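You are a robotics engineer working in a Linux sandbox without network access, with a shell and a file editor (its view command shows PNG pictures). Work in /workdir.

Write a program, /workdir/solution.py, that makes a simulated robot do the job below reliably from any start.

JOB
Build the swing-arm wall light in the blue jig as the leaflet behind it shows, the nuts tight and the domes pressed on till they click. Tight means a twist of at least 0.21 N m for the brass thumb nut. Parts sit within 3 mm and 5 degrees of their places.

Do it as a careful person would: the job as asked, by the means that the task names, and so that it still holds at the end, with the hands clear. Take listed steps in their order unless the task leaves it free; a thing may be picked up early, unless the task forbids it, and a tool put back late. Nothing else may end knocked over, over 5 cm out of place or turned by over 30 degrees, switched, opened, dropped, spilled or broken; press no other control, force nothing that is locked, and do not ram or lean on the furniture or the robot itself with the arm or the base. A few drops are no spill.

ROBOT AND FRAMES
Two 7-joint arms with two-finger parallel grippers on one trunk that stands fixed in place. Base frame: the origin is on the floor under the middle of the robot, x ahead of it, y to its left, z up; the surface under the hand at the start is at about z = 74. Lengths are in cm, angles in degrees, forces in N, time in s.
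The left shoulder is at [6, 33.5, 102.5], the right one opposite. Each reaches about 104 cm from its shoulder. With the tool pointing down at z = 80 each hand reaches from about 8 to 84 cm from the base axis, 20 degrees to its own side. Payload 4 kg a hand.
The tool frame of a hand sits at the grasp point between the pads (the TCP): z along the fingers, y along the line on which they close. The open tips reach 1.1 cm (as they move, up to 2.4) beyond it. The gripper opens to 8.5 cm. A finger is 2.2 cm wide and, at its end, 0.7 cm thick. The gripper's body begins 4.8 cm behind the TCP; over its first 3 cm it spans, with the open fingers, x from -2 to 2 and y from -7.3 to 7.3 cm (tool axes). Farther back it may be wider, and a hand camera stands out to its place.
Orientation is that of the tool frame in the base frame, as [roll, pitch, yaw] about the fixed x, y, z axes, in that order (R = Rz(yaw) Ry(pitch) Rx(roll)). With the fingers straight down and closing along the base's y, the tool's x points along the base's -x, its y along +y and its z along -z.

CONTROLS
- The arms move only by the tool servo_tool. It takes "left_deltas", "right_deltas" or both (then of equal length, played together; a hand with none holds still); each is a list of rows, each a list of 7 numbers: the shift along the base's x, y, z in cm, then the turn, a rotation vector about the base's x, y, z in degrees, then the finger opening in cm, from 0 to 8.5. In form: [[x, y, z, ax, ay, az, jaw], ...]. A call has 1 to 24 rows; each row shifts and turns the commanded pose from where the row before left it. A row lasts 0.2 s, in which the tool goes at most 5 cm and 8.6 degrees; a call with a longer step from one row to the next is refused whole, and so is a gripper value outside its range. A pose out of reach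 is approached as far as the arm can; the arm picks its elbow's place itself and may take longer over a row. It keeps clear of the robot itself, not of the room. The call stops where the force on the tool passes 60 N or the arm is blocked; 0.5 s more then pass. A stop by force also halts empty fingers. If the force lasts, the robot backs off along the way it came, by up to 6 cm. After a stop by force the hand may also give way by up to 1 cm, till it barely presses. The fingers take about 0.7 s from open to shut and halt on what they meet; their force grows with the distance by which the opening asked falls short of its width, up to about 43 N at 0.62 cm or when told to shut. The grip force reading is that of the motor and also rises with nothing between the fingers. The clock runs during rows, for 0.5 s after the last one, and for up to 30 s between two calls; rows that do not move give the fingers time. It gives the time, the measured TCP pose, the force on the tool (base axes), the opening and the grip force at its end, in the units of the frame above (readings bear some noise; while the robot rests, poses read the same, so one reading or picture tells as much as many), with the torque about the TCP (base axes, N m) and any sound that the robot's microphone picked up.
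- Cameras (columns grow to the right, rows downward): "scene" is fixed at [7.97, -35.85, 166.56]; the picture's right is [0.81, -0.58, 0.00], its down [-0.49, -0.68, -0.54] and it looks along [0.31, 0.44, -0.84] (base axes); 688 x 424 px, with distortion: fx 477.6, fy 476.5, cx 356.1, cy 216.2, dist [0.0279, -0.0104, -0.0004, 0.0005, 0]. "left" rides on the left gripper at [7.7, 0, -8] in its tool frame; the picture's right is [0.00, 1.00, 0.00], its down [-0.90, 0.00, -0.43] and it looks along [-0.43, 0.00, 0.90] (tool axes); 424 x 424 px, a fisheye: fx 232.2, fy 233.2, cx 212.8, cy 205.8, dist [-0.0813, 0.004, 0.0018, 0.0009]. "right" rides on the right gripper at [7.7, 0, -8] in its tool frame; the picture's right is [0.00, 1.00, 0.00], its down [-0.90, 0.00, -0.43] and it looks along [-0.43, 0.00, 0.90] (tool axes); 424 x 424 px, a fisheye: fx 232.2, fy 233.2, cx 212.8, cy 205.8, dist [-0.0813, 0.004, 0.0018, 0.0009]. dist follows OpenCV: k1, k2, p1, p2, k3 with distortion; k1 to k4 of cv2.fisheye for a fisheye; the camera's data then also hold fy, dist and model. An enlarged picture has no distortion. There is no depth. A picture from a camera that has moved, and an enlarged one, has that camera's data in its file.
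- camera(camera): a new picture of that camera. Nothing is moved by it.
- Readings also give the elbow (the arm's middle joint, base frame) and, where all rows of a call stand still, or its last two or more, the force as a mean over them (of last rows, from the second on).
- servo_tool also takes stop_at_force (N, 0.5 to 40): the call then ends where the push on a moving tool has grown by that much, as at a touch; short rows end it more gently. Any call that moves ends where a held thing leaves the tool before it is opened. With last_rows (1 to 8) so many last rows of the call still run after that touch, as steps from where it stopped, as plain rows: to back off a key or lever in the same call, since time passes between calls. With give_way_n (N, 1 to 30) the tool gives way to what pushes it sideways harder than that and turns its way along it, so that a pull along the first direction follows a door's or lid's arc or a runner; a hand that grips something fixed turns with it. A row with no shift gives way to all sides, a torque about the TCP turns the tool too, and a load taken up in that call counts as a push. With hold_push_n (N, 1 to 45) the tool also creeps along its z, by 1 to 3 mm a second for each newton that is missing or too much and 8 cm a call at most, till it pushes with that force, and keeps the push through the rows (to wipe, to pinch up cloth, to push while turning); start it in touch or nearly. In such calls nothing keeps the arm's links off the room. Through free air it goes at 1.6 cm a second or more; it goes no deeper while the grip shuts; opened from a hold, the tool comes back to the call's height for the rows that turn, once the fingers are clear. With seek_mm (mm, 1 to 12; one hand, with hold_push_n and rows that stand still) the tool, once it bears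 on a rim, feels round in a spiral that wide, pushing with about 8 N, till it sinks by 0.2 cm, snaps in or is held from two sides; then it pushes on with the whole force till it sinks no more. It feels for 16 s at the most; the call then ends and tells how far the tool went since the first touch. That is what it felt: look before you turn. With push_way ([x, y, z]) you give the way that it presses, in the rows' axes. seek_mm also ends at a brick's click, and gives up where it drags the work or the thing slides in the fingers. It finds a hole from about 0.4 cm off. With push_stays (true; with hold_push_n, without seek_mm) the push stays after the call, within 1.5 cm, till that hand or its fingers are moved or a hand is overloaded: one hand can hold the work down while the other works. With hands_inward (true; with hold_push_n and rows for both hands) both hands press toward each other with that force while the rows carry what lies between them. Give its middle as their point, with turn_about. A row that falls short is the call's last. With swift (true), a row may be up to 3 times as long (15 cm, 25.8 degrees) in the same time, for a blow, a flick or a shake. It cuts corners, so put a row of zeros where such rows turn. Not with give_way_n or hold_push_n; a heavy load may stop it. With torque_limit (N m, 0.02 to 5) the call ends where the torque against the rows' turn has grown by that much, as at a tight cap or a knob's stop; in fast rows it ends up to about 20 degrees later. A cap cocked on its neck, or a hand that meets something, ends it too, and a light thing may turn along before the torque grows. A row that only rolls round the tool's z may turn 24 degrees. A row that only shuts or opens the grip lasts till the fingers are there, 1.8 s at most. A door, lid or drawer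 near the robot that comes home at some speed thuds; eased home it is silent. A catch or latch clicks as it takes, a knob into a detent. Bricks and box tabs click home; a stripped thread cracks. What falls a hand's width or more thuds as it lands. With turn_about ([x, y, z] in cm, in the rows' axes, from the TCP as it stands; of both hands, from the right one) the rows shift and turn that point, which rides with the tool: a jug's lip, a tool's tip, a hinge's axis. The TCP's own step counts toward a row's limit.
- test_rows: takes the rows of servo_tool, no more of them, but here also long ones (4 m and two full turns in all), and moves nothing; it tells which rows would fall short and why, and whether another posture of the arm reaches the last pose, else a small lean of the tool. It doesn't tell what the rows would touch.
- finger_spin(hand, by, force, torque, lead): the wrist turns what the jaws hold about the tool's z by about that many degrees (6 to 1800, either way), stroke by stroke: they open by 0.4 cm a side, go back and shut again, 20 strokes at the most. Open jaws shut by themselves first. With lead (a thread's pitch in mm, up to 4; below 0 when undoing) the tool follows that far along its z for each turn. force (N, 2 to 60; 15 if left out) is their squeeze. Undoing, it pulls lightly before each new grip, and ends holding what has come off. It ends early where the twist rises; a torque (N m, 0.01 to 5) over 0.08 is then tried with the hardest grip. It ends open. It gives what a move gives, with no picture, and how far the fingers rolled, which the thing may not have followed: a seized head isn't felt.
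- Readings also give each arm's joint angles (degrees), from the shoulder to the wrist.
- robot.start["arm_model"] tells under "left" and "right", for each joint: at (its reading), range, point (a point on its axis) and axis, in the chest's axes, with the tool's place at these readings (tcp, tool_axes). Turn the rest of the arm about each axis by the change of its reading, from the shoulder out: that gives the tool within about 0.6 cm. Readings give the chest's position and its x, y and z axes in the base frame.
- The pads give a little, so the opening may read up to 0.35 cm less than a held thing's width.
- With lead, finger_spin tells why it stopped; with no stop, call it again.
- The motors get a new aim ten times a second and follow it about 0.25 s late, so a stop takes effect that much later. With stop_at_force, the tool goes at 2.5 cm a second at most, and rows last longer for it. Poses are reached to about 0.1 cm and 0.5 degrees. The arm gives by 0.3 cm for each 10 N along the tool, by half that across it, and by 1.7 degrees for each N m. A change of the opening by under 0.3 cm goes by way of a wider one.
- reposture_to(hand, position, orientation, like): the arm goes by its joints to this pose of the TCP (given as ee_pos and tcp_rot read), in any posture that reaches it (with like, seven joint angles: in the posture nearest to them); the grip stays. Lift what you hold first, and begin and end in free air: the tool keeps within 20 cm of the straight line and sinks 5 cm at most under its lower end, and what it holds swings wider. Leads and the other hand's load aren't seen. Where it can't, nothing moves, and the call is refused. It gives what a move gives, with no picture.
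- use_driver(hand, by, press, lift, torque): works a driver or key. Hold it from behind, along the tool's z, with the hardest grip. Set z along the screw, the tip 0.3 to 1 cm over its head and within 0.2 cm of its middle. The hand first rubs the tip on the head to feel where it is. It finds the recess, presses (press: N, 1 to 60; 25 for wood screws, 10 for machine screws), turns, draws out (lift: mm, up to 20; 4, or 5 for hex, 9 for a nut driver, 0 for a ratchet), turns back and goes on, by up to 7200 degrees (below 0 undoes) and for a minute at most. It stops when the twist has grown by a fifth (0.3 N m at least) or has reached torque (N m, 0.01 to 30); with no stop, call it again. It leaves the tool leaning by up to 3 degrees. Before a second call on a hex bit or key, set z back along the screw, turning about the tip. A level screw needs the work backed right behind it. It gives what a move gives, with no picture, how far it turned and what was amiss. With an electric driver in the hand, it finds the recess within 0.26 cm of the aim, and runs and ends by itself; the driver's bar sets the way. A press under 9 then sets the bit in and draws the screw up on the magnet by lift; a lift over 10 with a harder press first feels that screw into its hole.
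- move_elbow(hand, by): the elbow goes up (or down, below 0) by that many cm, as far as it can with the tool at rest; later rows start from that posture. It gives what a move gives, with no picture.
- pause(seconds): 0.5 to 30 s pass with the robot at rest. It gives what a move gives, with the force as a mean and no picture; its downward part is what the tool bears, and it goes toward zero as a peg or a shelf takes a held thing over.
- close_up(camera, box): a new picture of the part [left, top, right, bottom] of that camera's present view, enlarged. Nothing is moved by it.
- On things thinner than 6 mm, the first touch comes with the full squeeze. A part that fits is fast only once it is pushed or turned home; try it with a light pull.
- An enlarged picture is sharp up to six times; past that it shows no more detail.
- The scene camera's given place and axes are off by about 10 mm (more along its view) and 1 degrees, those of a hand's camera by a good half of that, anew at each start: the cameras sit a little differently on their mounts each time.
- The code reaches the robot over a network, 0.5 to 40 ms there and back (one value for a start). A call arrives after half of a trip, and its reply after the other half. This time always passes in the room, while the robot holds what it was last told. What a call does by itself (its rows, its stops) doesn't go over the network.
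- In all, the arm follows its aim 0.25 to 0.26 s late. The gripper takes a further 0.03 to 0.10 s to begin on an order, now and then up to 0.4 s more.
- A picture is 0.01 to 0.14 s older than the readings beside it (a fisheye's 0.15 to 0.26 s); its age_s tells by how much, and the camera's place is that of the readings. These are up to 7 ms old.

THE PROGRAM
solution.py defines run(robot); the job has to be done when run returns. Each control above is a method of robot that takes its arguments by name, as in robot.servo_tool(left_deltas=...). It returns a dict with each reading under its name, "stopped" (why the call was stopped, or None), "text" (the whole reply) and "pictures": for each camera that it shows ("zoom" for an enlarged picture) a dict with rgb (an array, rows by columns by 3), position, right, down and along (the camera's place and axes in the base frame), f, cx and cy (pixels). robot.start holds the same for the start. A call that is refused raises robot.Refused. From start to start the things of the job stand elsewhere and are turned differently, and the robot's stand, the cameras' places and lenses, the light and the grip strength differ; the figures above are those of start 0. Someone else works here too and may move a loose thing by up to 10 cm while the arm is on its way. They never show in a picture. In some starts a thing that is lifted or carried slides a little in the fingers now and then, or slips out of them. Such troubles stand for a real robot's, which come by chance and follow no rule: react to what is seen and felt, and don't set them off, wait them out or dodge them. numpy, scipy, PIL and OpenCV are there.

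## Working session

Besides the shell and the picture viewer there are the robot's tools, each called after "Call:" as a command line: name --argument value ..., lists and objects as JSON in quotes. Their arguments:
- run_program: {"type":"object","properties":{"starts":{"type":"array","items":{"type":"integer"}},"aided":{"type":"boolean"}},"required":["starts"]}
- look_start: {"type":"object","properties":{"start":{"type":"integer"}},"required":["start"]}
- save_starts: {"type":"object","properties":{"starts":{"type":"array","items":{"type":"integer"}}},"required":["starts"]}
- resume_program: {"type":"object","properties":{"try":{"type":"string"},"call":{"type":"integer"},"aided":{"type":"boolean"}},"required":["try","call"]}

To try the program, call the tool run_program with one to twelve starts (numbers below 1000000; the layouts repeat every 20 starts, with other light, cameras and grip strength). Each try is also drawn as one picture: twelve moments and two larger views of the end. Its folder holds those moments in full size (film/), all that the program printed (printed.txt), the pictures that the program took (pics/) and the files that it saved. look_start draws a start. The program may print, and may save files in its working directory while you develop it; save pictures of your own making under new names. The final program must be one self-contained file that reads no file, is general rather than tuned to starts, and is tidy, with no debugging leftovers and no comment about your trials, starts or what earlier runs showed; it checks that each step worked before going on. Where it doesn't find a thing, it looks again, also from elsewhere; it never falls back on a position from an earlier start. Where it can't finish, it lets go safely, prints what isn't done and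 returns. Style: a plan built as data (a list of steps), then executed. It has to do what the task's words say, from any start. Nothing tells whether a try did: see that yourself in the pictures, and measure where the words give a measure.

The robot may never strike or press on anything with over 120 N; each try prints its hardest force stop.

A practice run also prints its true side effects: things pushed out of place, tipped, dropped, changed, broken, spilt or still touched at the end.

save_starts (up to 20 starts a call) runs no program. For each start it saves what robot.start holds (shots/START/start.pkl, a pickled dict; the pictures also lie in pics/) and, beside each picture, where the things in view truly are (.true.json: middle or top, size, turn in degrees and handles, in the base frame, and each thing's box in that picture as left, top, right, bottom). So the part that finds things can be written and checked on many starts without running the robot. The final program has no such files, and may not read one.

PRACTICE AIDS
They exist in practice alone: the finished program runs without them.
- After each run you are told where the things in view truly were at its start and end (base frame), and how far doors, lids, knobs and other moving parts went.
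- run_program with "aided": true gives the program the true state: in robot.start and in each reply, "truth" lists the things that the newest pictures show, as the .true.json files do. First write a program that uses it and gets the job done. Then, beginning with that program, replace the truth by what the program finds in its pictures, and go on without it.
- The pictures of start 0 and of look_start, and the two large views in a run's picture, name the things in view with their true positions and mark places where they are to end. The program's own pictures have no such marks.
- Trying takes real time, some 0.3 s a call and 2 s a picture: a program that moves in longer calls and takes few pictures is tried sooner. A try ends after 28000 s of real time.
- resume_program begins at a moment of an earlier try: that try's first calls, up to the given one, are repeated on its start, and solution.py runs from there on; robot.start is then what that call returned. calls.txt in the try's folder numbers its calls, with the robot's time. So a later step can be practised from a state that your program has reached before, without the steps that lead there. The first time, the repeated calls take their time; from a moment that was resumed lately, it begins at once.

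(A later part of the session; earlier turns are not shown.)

```bash
cd /workdir && ls -la . src dev && wc -l src/* && cat build.py
```

```text
.:
total 132
drwxr-xr-x  9 agent agent  4096 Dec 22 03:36 .
drwxr-xr-x 22 root  root   4096 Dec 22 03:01 ..
-rw-r--r--  1 agent agent  1029 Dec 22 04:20 build.py
drwxr-xr-x  2 agent agent  4096 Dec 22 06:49 dev
-rw-r--r--  1 agent agent   936 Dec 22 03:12 mont.py
drwxr-xr-x  2 agent agent  4096 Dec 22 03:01 pics
drwxr-xr-x 39 agent agent  4096 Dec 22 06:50 runs
-rw-r--r--  1 agent agent   832 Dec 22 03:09 sheet.py
drwxr-xr-x 22 agent agent  4096 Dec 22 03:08 shots
-rw-r--r--  1 agent agent 77971 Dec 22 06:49 solution.py
drwxr-xr-x  2 agent agent  4096 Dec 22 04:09 src
drwxr-xr-x  3 agent agent  4096 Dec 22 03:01 start0
-rw-r--r--  1 agent agent   798 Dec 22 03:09 tr.py
drwxr-xr-x  2 agent agent  4096 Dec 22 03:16 view

dev:
total 224
drwxr-xr-x 2 agent agent  4096 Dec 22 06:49 .
drwxr-xr-x 9 agent agent  4096 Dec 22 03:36 ..
-rw-r--r-- 1 agent agent   643 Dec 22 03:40 c1.py
-rw-r--r-- 1 agent agent   632 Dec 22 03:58 c2.py
-rw-r--r-- 1 agent agent  1718 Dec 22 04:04 c3.py
-rw-r--r-- 1 agent agent  1036 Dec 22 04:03 c4.py
-rw-r--r-- 1 agent agent  1636 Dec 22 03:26 cal1.py
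-rw-r--r-- 1 agent agent  1223 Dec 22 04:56 d1.py
-rw-r--r-- 1 agent agent  4161 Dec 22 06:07 devtools.py
-rw-r--r-- 1 agent agent   978 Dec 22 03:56 f1.py
-rw-r--r-- 1 agent agent  3714 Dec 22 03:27 fitdev.py
-rw-r--r-- 1 agent agent  1927 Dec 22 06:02 g1.py
-rw-r--r-- 1 agent agent   873 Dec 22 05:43 h1.py
-rw-r--r-- 1 agent agent 76649 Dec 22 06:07 lib.py
-rw-r--r-- 1 agent agent  3731 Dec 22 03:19 lib0.py
-rw-r--r-- 1 agent agent  2531 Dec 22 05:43 off.py
-rw-r--r-- 1 agent agent   556 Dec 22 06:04 r1.py
-rw-r--r-- 1 agent agent   275 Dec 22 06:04 r2.py
-rw-r--r-- 1 agent agent   909 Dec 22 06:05 r3.py
-rw-r--r-- 1 agent agent   191 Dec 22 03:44 s1.py
-rw-r--r-- 1 agent agent   463 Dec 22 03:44 s2.py
-rw-r--r-- 1 agent agent  1070 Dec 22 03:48 s3.py
-rw-r--r-- 1 agent agent   225 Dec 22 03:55 s4.py
-rw-r--r-- 1 agent agent  1429 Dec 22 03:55 s5.py
-rw-r--r-- 1 agent agent   493 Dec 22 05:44 sub.py
-rw-r--r-- 1 agent agent  1478 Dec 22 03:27 t1.py
-rw-r--r-- 1 agent agent  2654 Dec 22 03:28 t2.py
-rw-r--r-- 1 agent agent  2772 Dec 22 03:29 t3.py
-rw-r--r-- 1 agent agent  1578 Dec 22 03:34 t4.py
-rw-r--r-- 1 agent agent   793 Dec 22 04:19 vf.py
-rw-r--r-- 1 agent agent  1158 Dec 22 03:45 x_p1.py
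-rw-r--r-- 1 agent agent   563 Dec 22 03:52 x_p2.py
-rw-r--r-- 1 agent agent   706 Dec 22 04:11 x_p3.py
-rw-r--r-- 1 agent agent  2251 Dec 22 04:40 x_p4.py
-rw-r--r-- 1 agent agent   312 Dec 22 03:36 x_survey.py
-rw-r--r-- 1 agent agent  1320 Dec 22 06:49 x_t.py
-rw-r--r-- 1 agent agent  1796 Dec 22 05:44 x_w.py

src:
total 108
drwxr-xr-x 2 agent agent  4096 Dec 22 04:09 .
drwxr-xr-x 9 agent agent  4096 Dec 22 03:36 ..
-rw-r--r-- 1 agent agent  5428 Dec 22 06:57 a_geometry.py
-rw-r--r-- 1 agent agent  4535 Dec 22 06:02 a_kit.py
-rw-r--r-- 1 agent agent  8874 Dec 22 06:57 b_pictures.py
-rw-r--r-- 1 agent agent 11233 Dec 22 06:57 c_finder.py
-rw-r--r-- 1 agent agent 12016 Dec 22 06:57 d_hand.py
-rw-r--r-- 1 agent agent 13022 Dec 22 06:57 e_cell.py
-rw-r--r-- 1 agent agent 10843 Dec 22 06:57 f_grips.py
-rw-r--r-- 1 agent agent 15403 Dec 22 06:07 g_skills.py
-rw-r--r-- 1 agent agent  2267 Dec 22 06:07 h_plan.py
  145 src/a_geometry.py
   85 src/a_kit.py
  168 src/b_pictures.py
  211 src/c_finder.py
  241 src/d_hand.py
  238 src/e_cell.py
  187 src/f_grips.py
  316 src/g_skills.py
   64 src/h_plan.py
 1655 total
import sys,glob,re,pickle
import numpy as np
# build.py [final|lib] [extra.py] [RUN:CALL]
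args=sys.argv[1:]; final='final' in args; extra=[a for a in args if a.endswith('.py')]
s=''.join(open(f).read() for f in sorted(glob.glob('/workdir/src/*.py')))
if final:
    s=''.join(l for l in s.splitlines(True) if not l.rstrip().endswith('#D'))
else:
    s+=''.join('\n\n'+open(f).read() for f in extra)
    for a in args:
        if ':' in a:
            run,call=a.split(':'); f=open(glob.glob('/workdir/runs/'+run+'*')[0]+'/states.pkl','rb'); S={}
            try:
                while 1: c,st=pickle.load(f); S[c]=st
            except EOFError: pass
            print('states',[(c,len(st['placed'])) for c,st in S.items()])
            np.set_printoptions(precision=10)
            s+='\nfrom numpy import array\nRESUME = '+repr((int(call),S[int(call)]))+'\n'
    s+=open('/workdir/dev/devtools.py').read()
compile(s,'solution.py','exec')
open('/workdir/solution.py' if 'lib' not in args else '/workdir/dev/lib.py','w').write(s)
```

```bash
cd /workdir && cat src/a_geometry.py src/a_kit.py
```

```text
import contextlib
import functools
import itertools
from collections import Counter, namedtuple

import cv2
import numpy as np
from scipy.spatial import ConvexHull, cKDTree
from scipy.spatial.transform import Rotation

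# ---------------------------------------------------------------- poses (4 x 4; cm, degrees)

X, Y, Z = np.eye(3)


def turn(vector):
    return cv2.Rodrigues(np.radians(np.asarray(vector, float)))[0]


def turn_vector(matrix):
    return Rotation.from_matrix(matrix).as_rotvec(degrees=True)


def pose(place=(0, 0, 0), axes=np.eye(3)):
    result = np.eye(4)
    result[:3, :3], result[:3, 3] = axes, place
    return result


def inverse(frame):
    return pose(-frame[:3, :3].T @ frame[:3, 3], frame[:3, :3].T)


def apply(frame, points):
    return np.asarray(points, float) @ frame[:3, :3].T + frame[:3, 3]


def shifted(frame, by):
    return pose(frame[:3, 3] + by, frame[:3, :3])


def nudged(frame, step):
    """The frame shifted and turned by six numbers along its own axes."""
    return frame @ pose(step[:3], turn(step[3:6]))


def norm(vector):
    return np.linalg.norm(vector, axis=-1)


def unit(vector):
    return vector / np.maximum(norm(vector), 1e-9)[..., None]


def angle_between(a, b):
    return np.degrees(np.arctan2(norm(np.cross(a, b)), np.dot(a, b)))


def turn_onto(a, b):
    """The rotation vector of the smallest turn that lays direction a on direction b."""
    return unit(np.cross(a, b)) * angle_between(a, b)


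def heading(vector):
    return np.degrees(np.arctan2(vector[1], vector[0]))


def wrapped(angle, period=360):
    return (angle + period / 2) % period - period / 2


def tilt(frame):
    return angle_between(frame[:3, 2], Z)


# ---------------------------------------------------------------- shapes

BLACK, BRASS, RED, OTHER = range(4)


def lathe(profile, centre=(0, 0, 0), axis=Z, sides=36):
    """The corners of a turned solid; profile lists (height along the axis, radius)."""
    angles = np.arange(sides) * 2 * np.pi / sides
    ring = np.outer(np.cos(angles), np.roll(axis, 1)) + np.outer(np.sin(angles), np.roll(axis, 2))
    return np.vstack([np.add(centre, height * axis) + radius * ring for height, radius in profile])


def box(x, y, z):
    return np.array(list(itertools.product(x, y, z)), float)


class Shape:
    """A thing made of convex solids (colour, corners), with the rims of holes drawn on its faces."""

    def __init__(self, solids, rims=(), spacing=0.35):
        self.colours, solids = zip(*solids)
        self.solids, self.planes, edges = solids, [], []
        for index, corners in enumerate(solids):
            hull = ConvexHull(corners)
            self.planes.append(np.unique(hull.equations.round(5), axis=0))
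            for face, others in enumerate(hull.neighbors):
                for corner, other in enumerate(others):
                    one, two = hull.equations[face, :3], hull.equations[other, :3]
                    if face < other and one @ two < 0.99999:
                        a, b = corners[np.delete(hull.simplices[face], corner)]
                        edges.append((a, b, one, two, index))
        for centre, normal, radius in rims:
            ring = lathe([(0, radius)], centre, np.abs(normal), 24)
            edges += [(a, b, normal, normal, -1) for a, b in zip(ring, np.roll(ring, 1, 0))]
        rows = []
        for a, b, one, two, index in edges:
            count = int(np.ceil(norm(b - a) / spacing - 0.3)) or 1
            rows += [np.r_[a + (b - a) * (k + 0.5) / count, unit(b - a), one, two, index] for k in range(count)]
        rows = np.array(rows)
        self.points, self.tangents, self.side_a, self.side_b = (rows[:, k:k + 3] for k in (0, 3, 6, 9))
        self.owner = rows[:, 12].astype(int)
        self.crease = ((self.side_a * self.side_b).sum(1) < 0.8) | (self.owner < 0)
        self.colour = np.array([*self.colours, OTHER])[self.owner]
        self.inner = self.points + 0.45 * (np.array([solid.mean(0) for solid in solids])[self.owner] - self.points)
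        self.corners = np.vstack(solids)
        self.middle = (self.corners.min(0) + self.corners.max(0)) / 2
        self.radius = norm(self.corners - self.middle).max()

    def hits(self, eye, points, margin=0.0):
        """For each solid and point: how far along the line from the eye to the point it is entered (inf: never)."""
        entries = []
        for planes in self.planes:
            start = planes[:, :3] @ eye + planes[:, 3] - margin
            rate = (points - eye) @ planes[:, :3].T
            where = -start / np.where(np.abs(rate) < 1e-9, 1e-9, rate)
            enter = np.where(rate < 0, where, 0).max(1)
            leave = np.where(rate < 0, np.inf, where).min(1)
            entries.append(np.where((enter > 0) & (enter < leave), enter, np.inf))
        return np.array(entries)

    def gap(self, points):
        """Roughly the distance of each point from the surface; below zero inside."""
        return np.min([(points @ planes[:, :3].T + planes[:, 3]).max(1) for planes in self.planes], axis=0)

    def edges_seen_from(self, eye):
        """The indices of the edge points that show."""
        sight = eye - self.points
        front_a, front_b = (sight * self.side_a).sum(1) > 0, (sight * self.side_b).sum(1) > 0
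        index = np.flatnonzero((front_a != front_b) | (self.crease & front_a))
        return index[self.hits(eye, self.points[index], -0.02).min(0) > 0.999]


# ---------------------------------------------------------------- the kit (its measures in cm)

EYE_RADIUS, ARM_HALF, WASHER_HALF, NUT_HALF, NUT_LEAD = 2.3, 9.5, 0.2, 0.65, 0.15
BASE_HEIGHT, PIVOT_HEIGHT, DOME_HEIGHT = 0.6, 6.23, 2.2
BOARD_HEIGHT, PLATE_TOP, POCKET_FLOOR = 1.2, 1.2, 2.62
ROUND = ("washer", "nut", "dome")
SLOPES = {"lamp": -9, "bracket": -12}
FORKS = {"left": (0.8, 17.22), "right": (1.0, -17.22)}
POCKETS = {"left": (-5.0, 17.22), "middle": (3.0, 0.0), "right": (-5.0, -17.22)}


def disc(radius, half, x=0.0):
    return lathe([(-half, radius), (half, radius)], (x, 0, 0))


def bore(half, radius=0.6, x=0.0):
    return [((x, 0, side * half), side * Z, radius) for side in (-1, 1)]


def ridge(centre, along, half_length, half_width, heights):
    """A wall with a bevelled top; heights are those of its foot, its shoulder and its crest."""
    across = np.cross(Z, along)
    return np.array([np.add(centre, end * half_length * along + side * width * across + height * Z)
                     for end in (-1, 1) for side in (-1, 1)
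                     for width, height in zip((half_width, half_width, 0.09), heights)])


def jig_solids():
    """The jig's origin is on the board under it; x points away from the robot."""
    solids = [box((-8.46, 7.95), (-20.97, 20.97), (0, PLATE_TOP))]
    for x, y in POCKETS.values():
        solids.append(box((x - 2.48, x + 2.48), (y - 2.99, y + 2.99), (PLATE_TOP, POCKET_FLOOR)))
        for side in (-1, 1):
            solids.append(ridge((x, y + side * 2.74, 0), X, 2.48, 0.25, (POCKET_FLOOR, 2.87, 3.16)))
            solids.append(ridge((x + side * 2.23, y, 0), Y, 2.99, 0.25, (POCKET_FLOOR, 2.87, 3.16)))
    for x, y, half, heights in ((0.8, 17.2, 1.38, (5.78, 6.37, 6.87)), (1.0, -17.2, 2.18, (2.71, 4.19, 4.66))):
        solids.append(box((x - 0.49, x + 0.49), (y - half, y + half), (PLATE_TOP, heights[0])))
        solids += [ridge((x, y + side * (half - 0.34), 0), X, 0.49, 0.34, heights) for side in (-1, 1)]
    return [(OTHER, solid) for solid in solids]


def peg_solids():
    """The wooden pegs and the rest on the board, in the jig's frame."""
    solids = [box((-4.5, -3.5), (-36, -34), (0, 1.2))]
    for x, y, height in ((-10, -35, 1.6), (-9, 35, 1.9), *((-19.5, y, 1.2) for y in (3.9, 11.2, 18.5))):
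        solids.append(lathe([(0, 1.4), (height, 1.4)], (x, y, 0), sides=12))
        solids.append(lathe([(height, 0.42), (height + 0.85, 0.42)], (x, y, 0), sides=8))
    return [(OTHER, solid) for solid in solids]


def pivot_solids():
    arc = np.linspace(-1, 1, 11) * np.arcsin(1.85 / 2.36)
    base = np.array([(2.36 * np.sin(a), side * 2.36 * np.cos(a), z)
                     for a in arc for side in (-1, 1) for z in (0, BASE_HEIGHT)])
    stud = lathe([(BASE_HEIGHT, 0.495), (PIVOT_HEIGHT - 0.24, 0.495), (PIVOT_HEIGHT, 0.3)], sides=20)
    return [(BRASS, base), (OTHER, stud)]


def turned_along_x(colour, *profile, y=0.0, sides=36):
    return colour, lathe(profile, (0, y, 0), X, sides)


JIG = Shape(jig_solids())
PEGS = Shape(peg_solids(), spacing=1.0)
BOARD = Shape([(OTHER, box((-23, 9), (-40, 40), (-BOARD_HEIGHT, 0)))], spacing=1.0)
TABLE = Shape([(OTHER, box((-45, 45), (-80, 80), (-6, -BOARD_HEIGHT))),
               (OTHER, np.vstack([box((15, 30), (-45, 45), [-BOARD_HEIGHT]), box((22, 30), (-45, 45), [35])]))],
              spacing=20)
SHAPES = {
    "pivot": Shape(pivot_solids()),
    "washer": Shape([(RED, disc(2.0, WASHER_HALF - 0.04))], bore(WASHER_HALF - 0.04, 0.63)),
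    "nut": Shape([(BRASS, lathe([(-0.65, 1.31), (-0.55, 1.4), (0.55, 1.4), (0.65, 1.31)]))], bore(NUT_HALF, 0.53)),
    "dome": Shape([(BRASS, lathe([(0, 2.3), (1.2, 2.3), (1.65, 2.05), (1.95, 1.6), (DOME_HEIGHT, 0.87)]))]),
    "arm": Shape([(BLACK, disc(EYE_RADIUS, 0.86, -ARM_HALF)), (BLACK, disc(2.9, 0.86, ARM_HALF)),
                  *(turned_along_x(BLACK, (-8.2, 0.44), (7.5, 0.44), y=y, sides=12) for y in (-1.36, 1.36))],
                 bore(0.86, x=-ARM_HALF) + bore(0.86, x=ARM_HALF)),
    "lamp": Shape([(BLACK, disc(EYE_RADIUS, 0.86)), turned_along_x(BRASS, (2.2, 0.6), (3.58, 0.6), sides=20),
                   turned_along_x(BRASS, (3.58, 0.89), (4.12, 1.39), (7.61, 1.39)),
                   turned_along_x(BLACK, (7.61, 1.56), (11.96, 2.8))], bore(0.86)),
    "bracket": Shape([(BLACK, disc(EYE_RADIUS, 0.86)), turned_along_x(BRASS, (2.2, 0.59), (7.6, 0.59), sides=20),
                      turned_along_x(BLACK, (7.5, 1.0), (7.72, 2.45), (7.9, 2.7), (8.2, 2.8), (8.72, 2.79))],
                     bore(0.86)),
}
```

```bash
cd /workdir && cat src/b_pictures.py src/c_finder.py
```

```text
# ---------------------------------------------------------------- pictures and edge fitting

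WAYS = 12


def ramp(value, none, full):
    return np.clip((value - none) / (full - none), 0, 1)


class View:
    """A picture with its camera; the hand knows that camera's offset from its given place, and its colour cast."""

    def __init__(self, picture, hand):
        self.given = pose(picture["position"], Rotation.from_matrix(
            np.c_[picture["right"], picture["down"], picture["along"]]).as_matrix())
        self.hand = hand
        self.focal = np.array([picture["f"], picture.get("fy", picture["f"])])
        self.centre = np.array([picture["cx"], picture["cy"]])
        self.fisheye = picture["dist"] if picture.get("model") == "fisheye" else None
        self.rgb = picture["rgb"]
        self.size = np.array(self.rgb.shape[1::-1])
        self.lab = cv2.cvtColor(cv2.GaussianBlur(self.rgb.astype(np.float32) / 255, (0, 0), 0.7), cv2.COLOR_RGB2Lab)
        self.blockers, self.maps = [], {}

    @property
    def frame(self):
        return nudged(self.given, self.hand.mount)

    @property
    def eye(self):
        return self.frame[:3, 3]

    def project(self, points):
        local = apply(inverse(self.frame), points)
        if self.fisheye is None:
            return local[..., :2] / np.maximum(local[..., 2:], 1e-3) * self.focal + self.centre
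        off = np.arctan2(norm(local[..., :2]), local[..., 2])
        bent = off * np.polyval([*self.fisheye[::-1], 1], off ** 2)
        return unit(local[..., :2]) * bent[..., None] * self.focal + self.centre

    def inside(self, pixels, margin=3):
        result = ((pixels > margin) & (pixels < self.size - 1 - margin)).all(-1)
        if self.fisheye is not None:
            result &= norm(pixels - self.centre) < 0.92 * self.focal[0] - margin
        return result

    def sample(self, pixels):
        maps = pixels.reshape(len(pixels), -1, 2).astype(np.float32)
        colours = cv2.remap(self.lab, maps, None, cv2.INTER_LINEAR, borderMode=cv2.BORDER_REPLICATE)
        return colours.reshape(*pixels.shape[:-1], 3)

    def scale(self, point):
        """Pixels for each cm at that point."""
        sight = point - self.eye
        slant = 1.0 if self.fisheye is not None else max(unit(sight) @ self.given[:3, 2], 0.5)
        return self.focal[0] / norm(sight) / slant ** 1.5

    def edge_maps(self, spread=1):
        """For each of a few directions: how clearly an edge faces that way within spread pixels of each pixel."""
        if spread not in self.maps:
            du, dv = (cv2.Sobel(self.lab, -1, *order, scale=1 / 8) * np.float32([1, 1.5, 1.5])
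                      for order in ((1, 0), (0, 1)))
            uu, vv, uv = (du * du).sum(2), (dv * dv).sum(2), (du * dv).sum(2)
            change, way = np.sqrt(np.hypot(uu - vv, 2 * uv)), 0.5 * np.arctan2(2 * uv, uu - vv)
            clear = np.clip((change - 0.7 * cv2.blur(change, (7, 7)) - 0.3) / 1.5, 0, 1)
            patch = cv2.getStructuringElement(cv2.MORPH_ELLIPSE, (2 * spread + 1, 2 * spread + 1))
            maps = [clear * np.clip(2.2 * np.cos(2 * (way - k * np.pi / WAYS)) - 1.1, 0, 1) for k in range(WAYS)]
            self.maps[spread] = np.array([cv2.GaussianBlur(cv2.dilate(m, patch), (0, 0), 0.6 * spread) for m in maps])
        return self.maps[spread]

    def colour_maps(self):
        """How well each pixel suits black, brass, red or any colour. Glare makes black grey and brass white."""
        rgb = np.log((cv2.GaussianBlur(self.rgb.astype(np.float32), (0, 0), 0.8) + 4) / (self.hand.wood + 4))
        light, red, yellow = rgb[..., 1], rgb[..., 0] - rgb[..., 1] + 0.16, rgb[..., 1] - rgb[..., 2] + 0.26
        black = np.maximum(ramp(light, -0.7, -1.1), 0.8 * ramp(np.hypot(red, yellow), 0.17, 0.09))
        brass = np.maximum(ramp(yellow, 0.33, 0.48), 0.8 * ramp(light, 0.2, 0.4))
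        return np.float32([black * ramp(yellow, 0.5, 0.35), brass, ramp(red, 0.35, 0.55), np.full_like(red, 0.7)])

    def unexplained(self, colour, things):
        """How well each pixel suits that colour, leaving out where these things show it."""
        result = self.colour_maps[colour].copy()
        for shape, frame in things:
            for solid in itertools.compress(shape.solids, np.equal(shape.colours, colour)):
                outline = cv2.convexHull(np.clip(self.project(apply(frame, solid)), -2000, 2000).astype(np.int32))
                cv2.polylines(cv2.fillConvexPoly(result, outline, 0), [outline], True, 0, 3)
        return result

    def unblocked(self, points, others=()):
        free = np.ones(len(points), bool)
        for shape, frame in [*self.blockers, *others]:
            back = inverse(frame)
            free &= shape.hits(apply(back, self.eye), apply(back, points), 0.03).min(0) > 0.995
        return free


Edges = namedtuple("Edges", "index points normals pixels strength")


def find_edges(view, shape, frame, reach, others=()):
    """Looks within reach (cm) across each of the shape's edges for the change of colour that belongs to it."""
    index = shape.edges_seen_from(apply(inverse(frame), view.eye))
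    points = apply(frame, shape.points[index])
    pixels = view.project(points)
    along = view.project(apply(frame, shape.points[index] + 0.01 * shape.tangents[index])) - pixels
    scale = view.scale(frame[:3, 3])
    keep = view.inside(pixels) & view.unblocked(points, others) & (norm(along) > 0.002 * scale)
    if keep.sum() < 6:
        return None
    index, pixels, along = index[keep], pixels[keep], unit(along[keep])
    normals = along[:, ::-1] * [1, -1]
    width = max(reach * scale, 2.0)
    stride = max(width / 14, 0.6)
    count = int(width / stride) + 2
    steps = np.arange(-count, count + 1) * stride
    run = np.linspace(-1, 1, 5) * np.clip(0.09 * scale, 1.0, 4.0)
    colours = view.sample(pixels[:, None, None] + steps[:, None, None] * normals[:, None, None]
                          + run[:, None] * along[:, None, None]) * [1, 1.5, 1.5]
    across = (colours[:, 2:] - colours[:, :-2]).mean(2)
    change = norm(across) / (2 * min(stride, 1.0))
    peak = (change[:, 1:-1] >= change[:, :-2]) & (change[:, 1:-1] > change[:, 2:])
    worth = peak * np.sqrt(change[:, 1:-1]) * np.exp(-0.7 * (steps[2:-2] / width) ** 2)
    best, rows = worth.argmax(1) + 1, np.arange(len(index))
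    before, top, after = change[rows, best - 1], change[rows, best], change[rows, best + 1]
    fine = np.clip(0.5 * (after - before) / np.maximum(2 * top - before - after, 1e-6), -0.5, 0.5)
    offsets = steps[best + 1] + fine * stride
    strength = np.clip((top - 0.6) / 2.0, 0, 1) * (worth.max(1) > 0)
    return Edges(index, shape.points[index], normals, pixels + offsets[:, None] * normals, strength)


def misfit(view, edges, frame):
    """How far (cm) each edge point of the shape at that pose lies from the edge found for it."""
    errors = ((view.project(apply(frame, edges.points)) - edges.pixels) * edges.normals).sum(1)
    return errors / view.scale(frame[:3, 3])


def solve(errors_of, weights, stiffness, offset, tolerance):
    """One robust Gauss-Newton step; stiffness pulls offset + step toward zero."""
    errors = errors_of(np.zeros(len(stiffness)))
    slopes = np.array([errors_of(step) - errors for step in 1e-3 * np.eye(len(stiffness))]).T / 1e-3
    step = np.zeros(len(stiffness))
    for _ in range(5):
        trust = weights / (1 + ((errors + slopes @ step) / tolerance) ** 2) ** 2 / tolerance ** 2
        step = -np.linalg.solve((slopes.T * trust) @ slopes + np.diag(stiffness),
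                                (slopes.T * trust) @ errors + stiffness * offset)
    return step


def match_patch(view, shape, frame, reach, centre, radius):
    """Where that point of the shape shows: the one shift, within reach (cm), that best suits the edges round it."""
    index = shape.edges_seen_from(apply(inverse(frame), view.eye))
    index = index[norm(shape.points[index] - centre) < radius]
    pixels = view.project(apply(frame, shape.points[index]))
    along = view.project(apply(frame, shape.points[index] + 0.01 * shape.tangents[index])) - pixels
    span = int(reach * view.scale(apply(frame, centre)))
    maps = np.pad(view.edge_maps(), ((0, 0), (span, span), (span, span)))
    total = np.zeros((2 * span + 1, 2 * span + 1), np.float32)
    seen = view.inside(pixels)
    for (u, v), way in zip(pixels[seen].round().astype(int), edge_ways(along[seen])):
        total += maps[way, v:v + 2 * span + 1, u:u + 2 * span + 1]
    pixel = view.project(apply(frame, centre)) + np.unravel_index(total.argmax(), total.shape)[::-1] - span
    return Edges([0, 1], np.array([centre, centre]), np.eye(2), np.array([pixel, pixel]), np.full(2, seen.mean()))


def edge_ways(along):
    return np.round(np.arctan2(along[..., 0], -along[..., 1]) / np.pi * WAYS).astype(int) % WAYS


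# ---------------------------------------------------------------- finding the parts


class Part:
    def __init__(self, kind, frame, quality=1.0):
        if kind not in ("pivot", "dome") and frame[2, 2] < -0.15:
            frame = frame @ pose(axes=turn(180 * X))
        self.kind, self.shape, self.frame, self.quality = kind, SHAPES[kind], frame, quality
        self.fast = False

    @property
    def middle(self):
        return apply(self.frame, self.shape.middle)

    @property
    def corners(self):
        return apply(self.frame, self.shape.corners)

    def gap(self, points):
        return self.shape.gap(apply(inverse(self.frame), points))

    def claims(self, other, views):
        """Whether the other could only be a second reading of this thing."""
        if norm(self.middle - other.middle) > self.shape.radius + other.shape.radius + 3:
            return False
        inner = apply(inverse(self.frame) @ other.frame, other.shape.inner[::5])
        if (self.shape.gap(inner) < 0.05).mean() > 0.12:
            return True
        alike = np.isin(self.shape.colours, other.shape.colours)
        shares = [np.isfinite(self.shape.hits(apply(inverse(self.frame), view.eye), inner)[alike]).any(0).mean()
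                  for view in views if view.inside(view.project(other.middle))]
        return other.quality < 0.7 and max(shares, default=0) > 0.35


def turns(*about):
    """Every product of the listed turns, each given as (axis, angles); the last is made first."""
    return [functools.reduce(np.matmul, chain)
            for chain in itertools.product(*([turn(angle * axis) for angle in angles] for axis, angles in about))]


# How the parts lie as a rule, and how else they may lie after a fall.
USUAL_RESTS = {
    "pivot": turns((Z, range(0, 180, 20))) + turns((Z, range(0, 360, 20)), (Y, [24]), (Z, range(0, 180, 45)))
    + turns((Z, range(0, 360, 15)), (Y, [105]), (Z, [0, 90])),
    "washer": turns((Y, [0])) + turns((Z, range(0, 360, 45)), (Y, [25])),
    "nut": turns((Y, [0])) + turns((Z, range(0, 360, 45)), (Y, [30])) + turns((Z, range(0, 180, 20)), (Y, [90])),
    "dome": turns((Y, [0, 180])) + turns((Z, range(0, 360, 45)), (Y, [22])),
    "arm": turns((Z, range(0, 360, 5))),
    **{kind: turns((Z, range(0, 360, 10)), (Y, [slope]), (X, [0, 45, -45])) for kind, slope in SLOPES.items()},
}
ODD_RESTS = {
    "pivot": turns((Z, range(0, 360, 15)), (Y, range(0, 121, 20)), (Z, [0, 90])),
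    **dict.fromkeys(("washer", "nut"), turns((Y, [0])) + turns((Z, range(0, 360, 30)), (Y, range(15, 91, 15)))),
    "dome": turns((Y, [0, 180])) + turns((Z, range(0, 360, 30)), (Y, range(20, 180, 20))),
    "arm": turns((Z, range(0, 360, 5)), (Y, [-18, -6, 6, 18]), (X, [-25, 0, 25])),
    **dict.fromkeys(SLOPES, turns((Z, range(0, 360, 10)), (Y, range(-50, 51, 20)), (X, [0, 70]))
                    + turns((Z, range(0, 180, 20)), (Y, [90]))),
}


def likelihood(kind, upright):
    """How usual it is for such a part to rest with this cosine of tilt."""
    usual = np.cos(np.radians(40 if kind in ("pivot", "lamp", "bracket") else 8))
    return np.where((upright if kind in ("pivot", "dome") else np.abs(upright)) > usual, 1.0, 0.8)


@functools.lru_cache(maxsize=None)
def template(shape, direction, count=56):
    index = shape.edges_seen_from(10.0 * np.array(direction))
    return index[np.linspace(0, len(index) - 1, count).round().astype(int)]


def sightings(view, kind, rests, places, known):
    """The likeliest rough poses of that kind of part, resting in one of these ways on one of the places."""
    shape, rests = SHAPES[kind], np.array(rests)
    offsets = -rests @ shape.middle
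    offsets[:, 2] = -(rests @ shape.corners.T)[:, 2].min(1)
    pixels = view.project(places + Z)
    places, pixels = places[view.inside(pixels)], pixels[view.inside(pixels)].round().astype(int)
    if not len(places):
        return []
    scale = view.scale(places.mean(0))
    width = int(2 * min(shape.radius, 4) * scale)
    nearby = cv2.blur(view.unexplained(shape.colours[0], known), (width, width))
    places = places[nearby[pixels[:, 1], pixels[:, 0]] > 0.1]
    places = places[view.unblocked(places)]
    cues = np.concatenate([view.edge_maps(int(np.clip(0.3 * scale, 2, 9))), view.colour_maps])
    cues = np.pad(cues, ((0, 0), (1, 1), (1, 1)), constant_values=0.35)
    lens = np.array([[view.focal[0], 0, view.centre[0] + 1.5], [0, view.focal[1], view.centre[1] + 1.5], [0, 0, 1]])
    lens, eye = lens @ view.frame[:3, :3].T, view.eye
    found = []
    tiles = np.floor(places[:, :2] / 7)
    for tile in np.unique(tiles, axis=0):
        here = places[(tiles == tile).all(1)]
        index = np.array([template(shape, tuple(way)) for way in np.round(4 * unit(eye - here.mean(0)) @ rests)])
        edge, inner, ahead = (np.einsum("oij,okj->oki", rests, points[index]) + offsets[:, None]
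                              for points in (shape.points, shape.inner, shape.points + 0.01 * shape.tangents))
        ways = edge_ways(view.project(ahead + here.mean(0)) - view.project(edge + here.mean(0)))

        def support(points, layers):
            u, v, depth = (np.float32(points @ row)[..., None] + np.float32((here - eye) @ row) for row in lens)
            u, v = (np.clip(w / depth, 0, size + 1).astype(np.int32) for w, size in zip((u, v), view.size))
            return cues[layers[..., None], v, u].mean(1)

        scores = support(edge, ways) * (0.25 + 0.75 * support(inner[:, ::3], WAYS + shape.colour[index[:, ::3]]))
        scores *= likelihood(kind, rests[:, 2, 2])[:, None]
        found += [(scores[rest, spot], rest, here[spot]) for spot, rest in enumerate(scores.argmax(0))]
    best = []
    for score, rest, place in sorted(found, key=lambda entry: -entry[0])[:400]:
        if score > 0.36 and len(best) < 6 and all(norm(place - other) > 1.6 for _, other in best):
            best.append((Part(kind, pose(place + offsets[rest], rests[rest]), score), place))
    return [part for part, _ in best]


def fit(views, shape, frame, leeway, reaches, about=None, others=()):
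    """The pose at which the shape's edges best meet those in the views.

    leeway tells how far it is likely to be shifted along, and turned about, the axes of the frame `about`."""
    about = pose(apply(frame, shape.middle)) if about is None else about
    held, total = inverse(about) @ frame, np.zeros(6)
    for reach in reaches:
        frame = nudged(about, total) @ held
        found = [(view, edges) for view in views if (edges := find_edges(view, shape, frame, reach, others))]
        if not found:
            break
        weights = np.concatenate([edges.strength * min(16 / len(edges.index), 0.4) for _, edges in found])
        total = total + solve(
            lambda step: np.concatenate([misfit(view, edges, nudged(about, total + step) @ held)
                                         for view, edges in found]),
            weights, 1 / np.square(leeway), total, max(reach / 2.5, 0.03))
    return nudged(about, total) @ held


def agreement(views, shape, frame, others=(), share=0.15):
    """From 0 to 1: how much of the shape's edges and colours the views confirm, if enough of it is in sight."""
    edge, colour, count, best_share = 0.0, 0.0, 0, 0.0
    for view in views:
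        slack = 0.05 + 0.7 / view.scale(frame[:3, 3])
        edges = find_edges(view, shape, frame, 2 * slack, others)
        if edges is None:
            continue
        u, v = np.clip(view.project(apply(frame, shape.inner[edges.index])), 0, view.size - 1).astype(int).T
        met = edges.strength * ramp(np.abs(misfit(view, edges, frame)), 1.6 * slack, 0.6 * slack)
        facing = (edges.normals @ lathe([(0, 1)], sides=16)[:8, :2].T) ** 4 + 0.01
        edge += len(met) * np.sqrt(met.mean() * (met @ facing / facing.sum(0)).min())
        colour += view.colour_maps[shape.colour[edges.index], v, u].sum()
        count += len(edges.index)
        best_share = max(best_share, len(edges.index) / len(shape.edges_seen_from(apply(inverse(frame), view.eye))))
    return count and edge / count * ramp(colour / count, -0.2, 0.65) * ramp(best_share, share / 5, share)


COARSE, FINE = (0.7, 0.5, 0.35, 0.25), (0.4, 0.25, 0.15, 0.1, 0.07)


def fit_part(views, part, leeway, reaches, others):
    """The best fit of a loose part. Only its eye tells how a lamp or a bracket is rolled, so each roll is tried."""
    rolls = (0, 30, -30, 60, -60, 90) if part.kind in SLOPES else (0,)
    frames = [fit(views, part.shape, nudged(part.frame, [0, 0, 0, roll, 0, 0]), leeway, reaches, others=others)
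              for roll in rolls]
    return max(frames, key=lambda frame: agreement(views, part.shape, frame, others)) if rolls[1:] else frames[0]


def find_parts(views, rests, layers, known):
    """Readings of parts, other than the known ones, that lie on one of the layers; the first layer is the ground."""
    ground, others = cKDTree(layers[0][:, :2]), [(part.shape, part.frame) for part in known]

    def sunk(shape, frame):
        points = apply(frame, shape.inner[::4])
        return max(np.percentile(layers[0][ground.query(points[:, :2])[1], 2] - points[:, 2], 90), 0)

    rough = [(part, view) for view, kind, places in itertools.product(views, rests, layers)
             for part in sightings(view, kind, rests[kind], places, others)]
    fitted = []
    for part, view in sorted(rough, key=lambda entry: -entry[0].quality)[:250]:
        if any(done.quality > 0.75 and done.claims(part, [view]) for done in [*known, *fitted]):
            continue
        lean = 2 if part.kind in ROUND and abs(part.frame[2, 2]) > 0.99 else 12
        leeway = (1.5, 1.5, 0.8, lean, lean, 15)
        frame = fit([view], part.shape, part.frame, leeway, COARSE, others=others)
        if agreement([view], part.shape, frame, others, 0.5) < 0.35:
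            continue
        sight = unit(part.middle - view.eye)
        part.frame = max((shifted(frame, depth * sight) for depth in np.arange(-1.5, 1.6, 0.5)),
                         key=lambda frame: closeness(views, part.shape, frame) - 3 * sunk(part.shape, frame))
        frame = fit_part(views, part, leeway, (0.5, *FINE), others)
        quality = agreement(views, part.shape, frame, others, 0.5) * likelihood(part.kind, frame[2, 2])
        fitted.append(Part(part.kind, frame, quality))
    return fitted


def distinct(readings, views, known):
    """The best reading of each thing; the surest first."""
    kept = []
    for part in sorted(readings, key=lambda part: -part.quality):
        if part.quality > 0.4 and not any(other.claims(part, views) for other in [*known, *kept]):
            kept.append(part)
    return kept


def closeness(views, shape, frame):
    """How near the shape's edges lie to edges in the views."""
    total = 0.0
    for view in views:
        index = template(shape, tuple(np.round(4 * unit(apply(inverse(frame), view.eye)))))
        pixels = view.project(apply(frame, shape.points[index]))
        ways = edge_ways(view.project(apply(frame, shape.points[index] + 0.01 * shape.tangents[index])) - pixels)
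        u, v = np.clip(pixels, 0, view.size - 1).round().astype(int).T
        total += np.where(view.inside(pixels), view.edge_maps(2)[ways, v, u], 0.4).mean()
    return total
```

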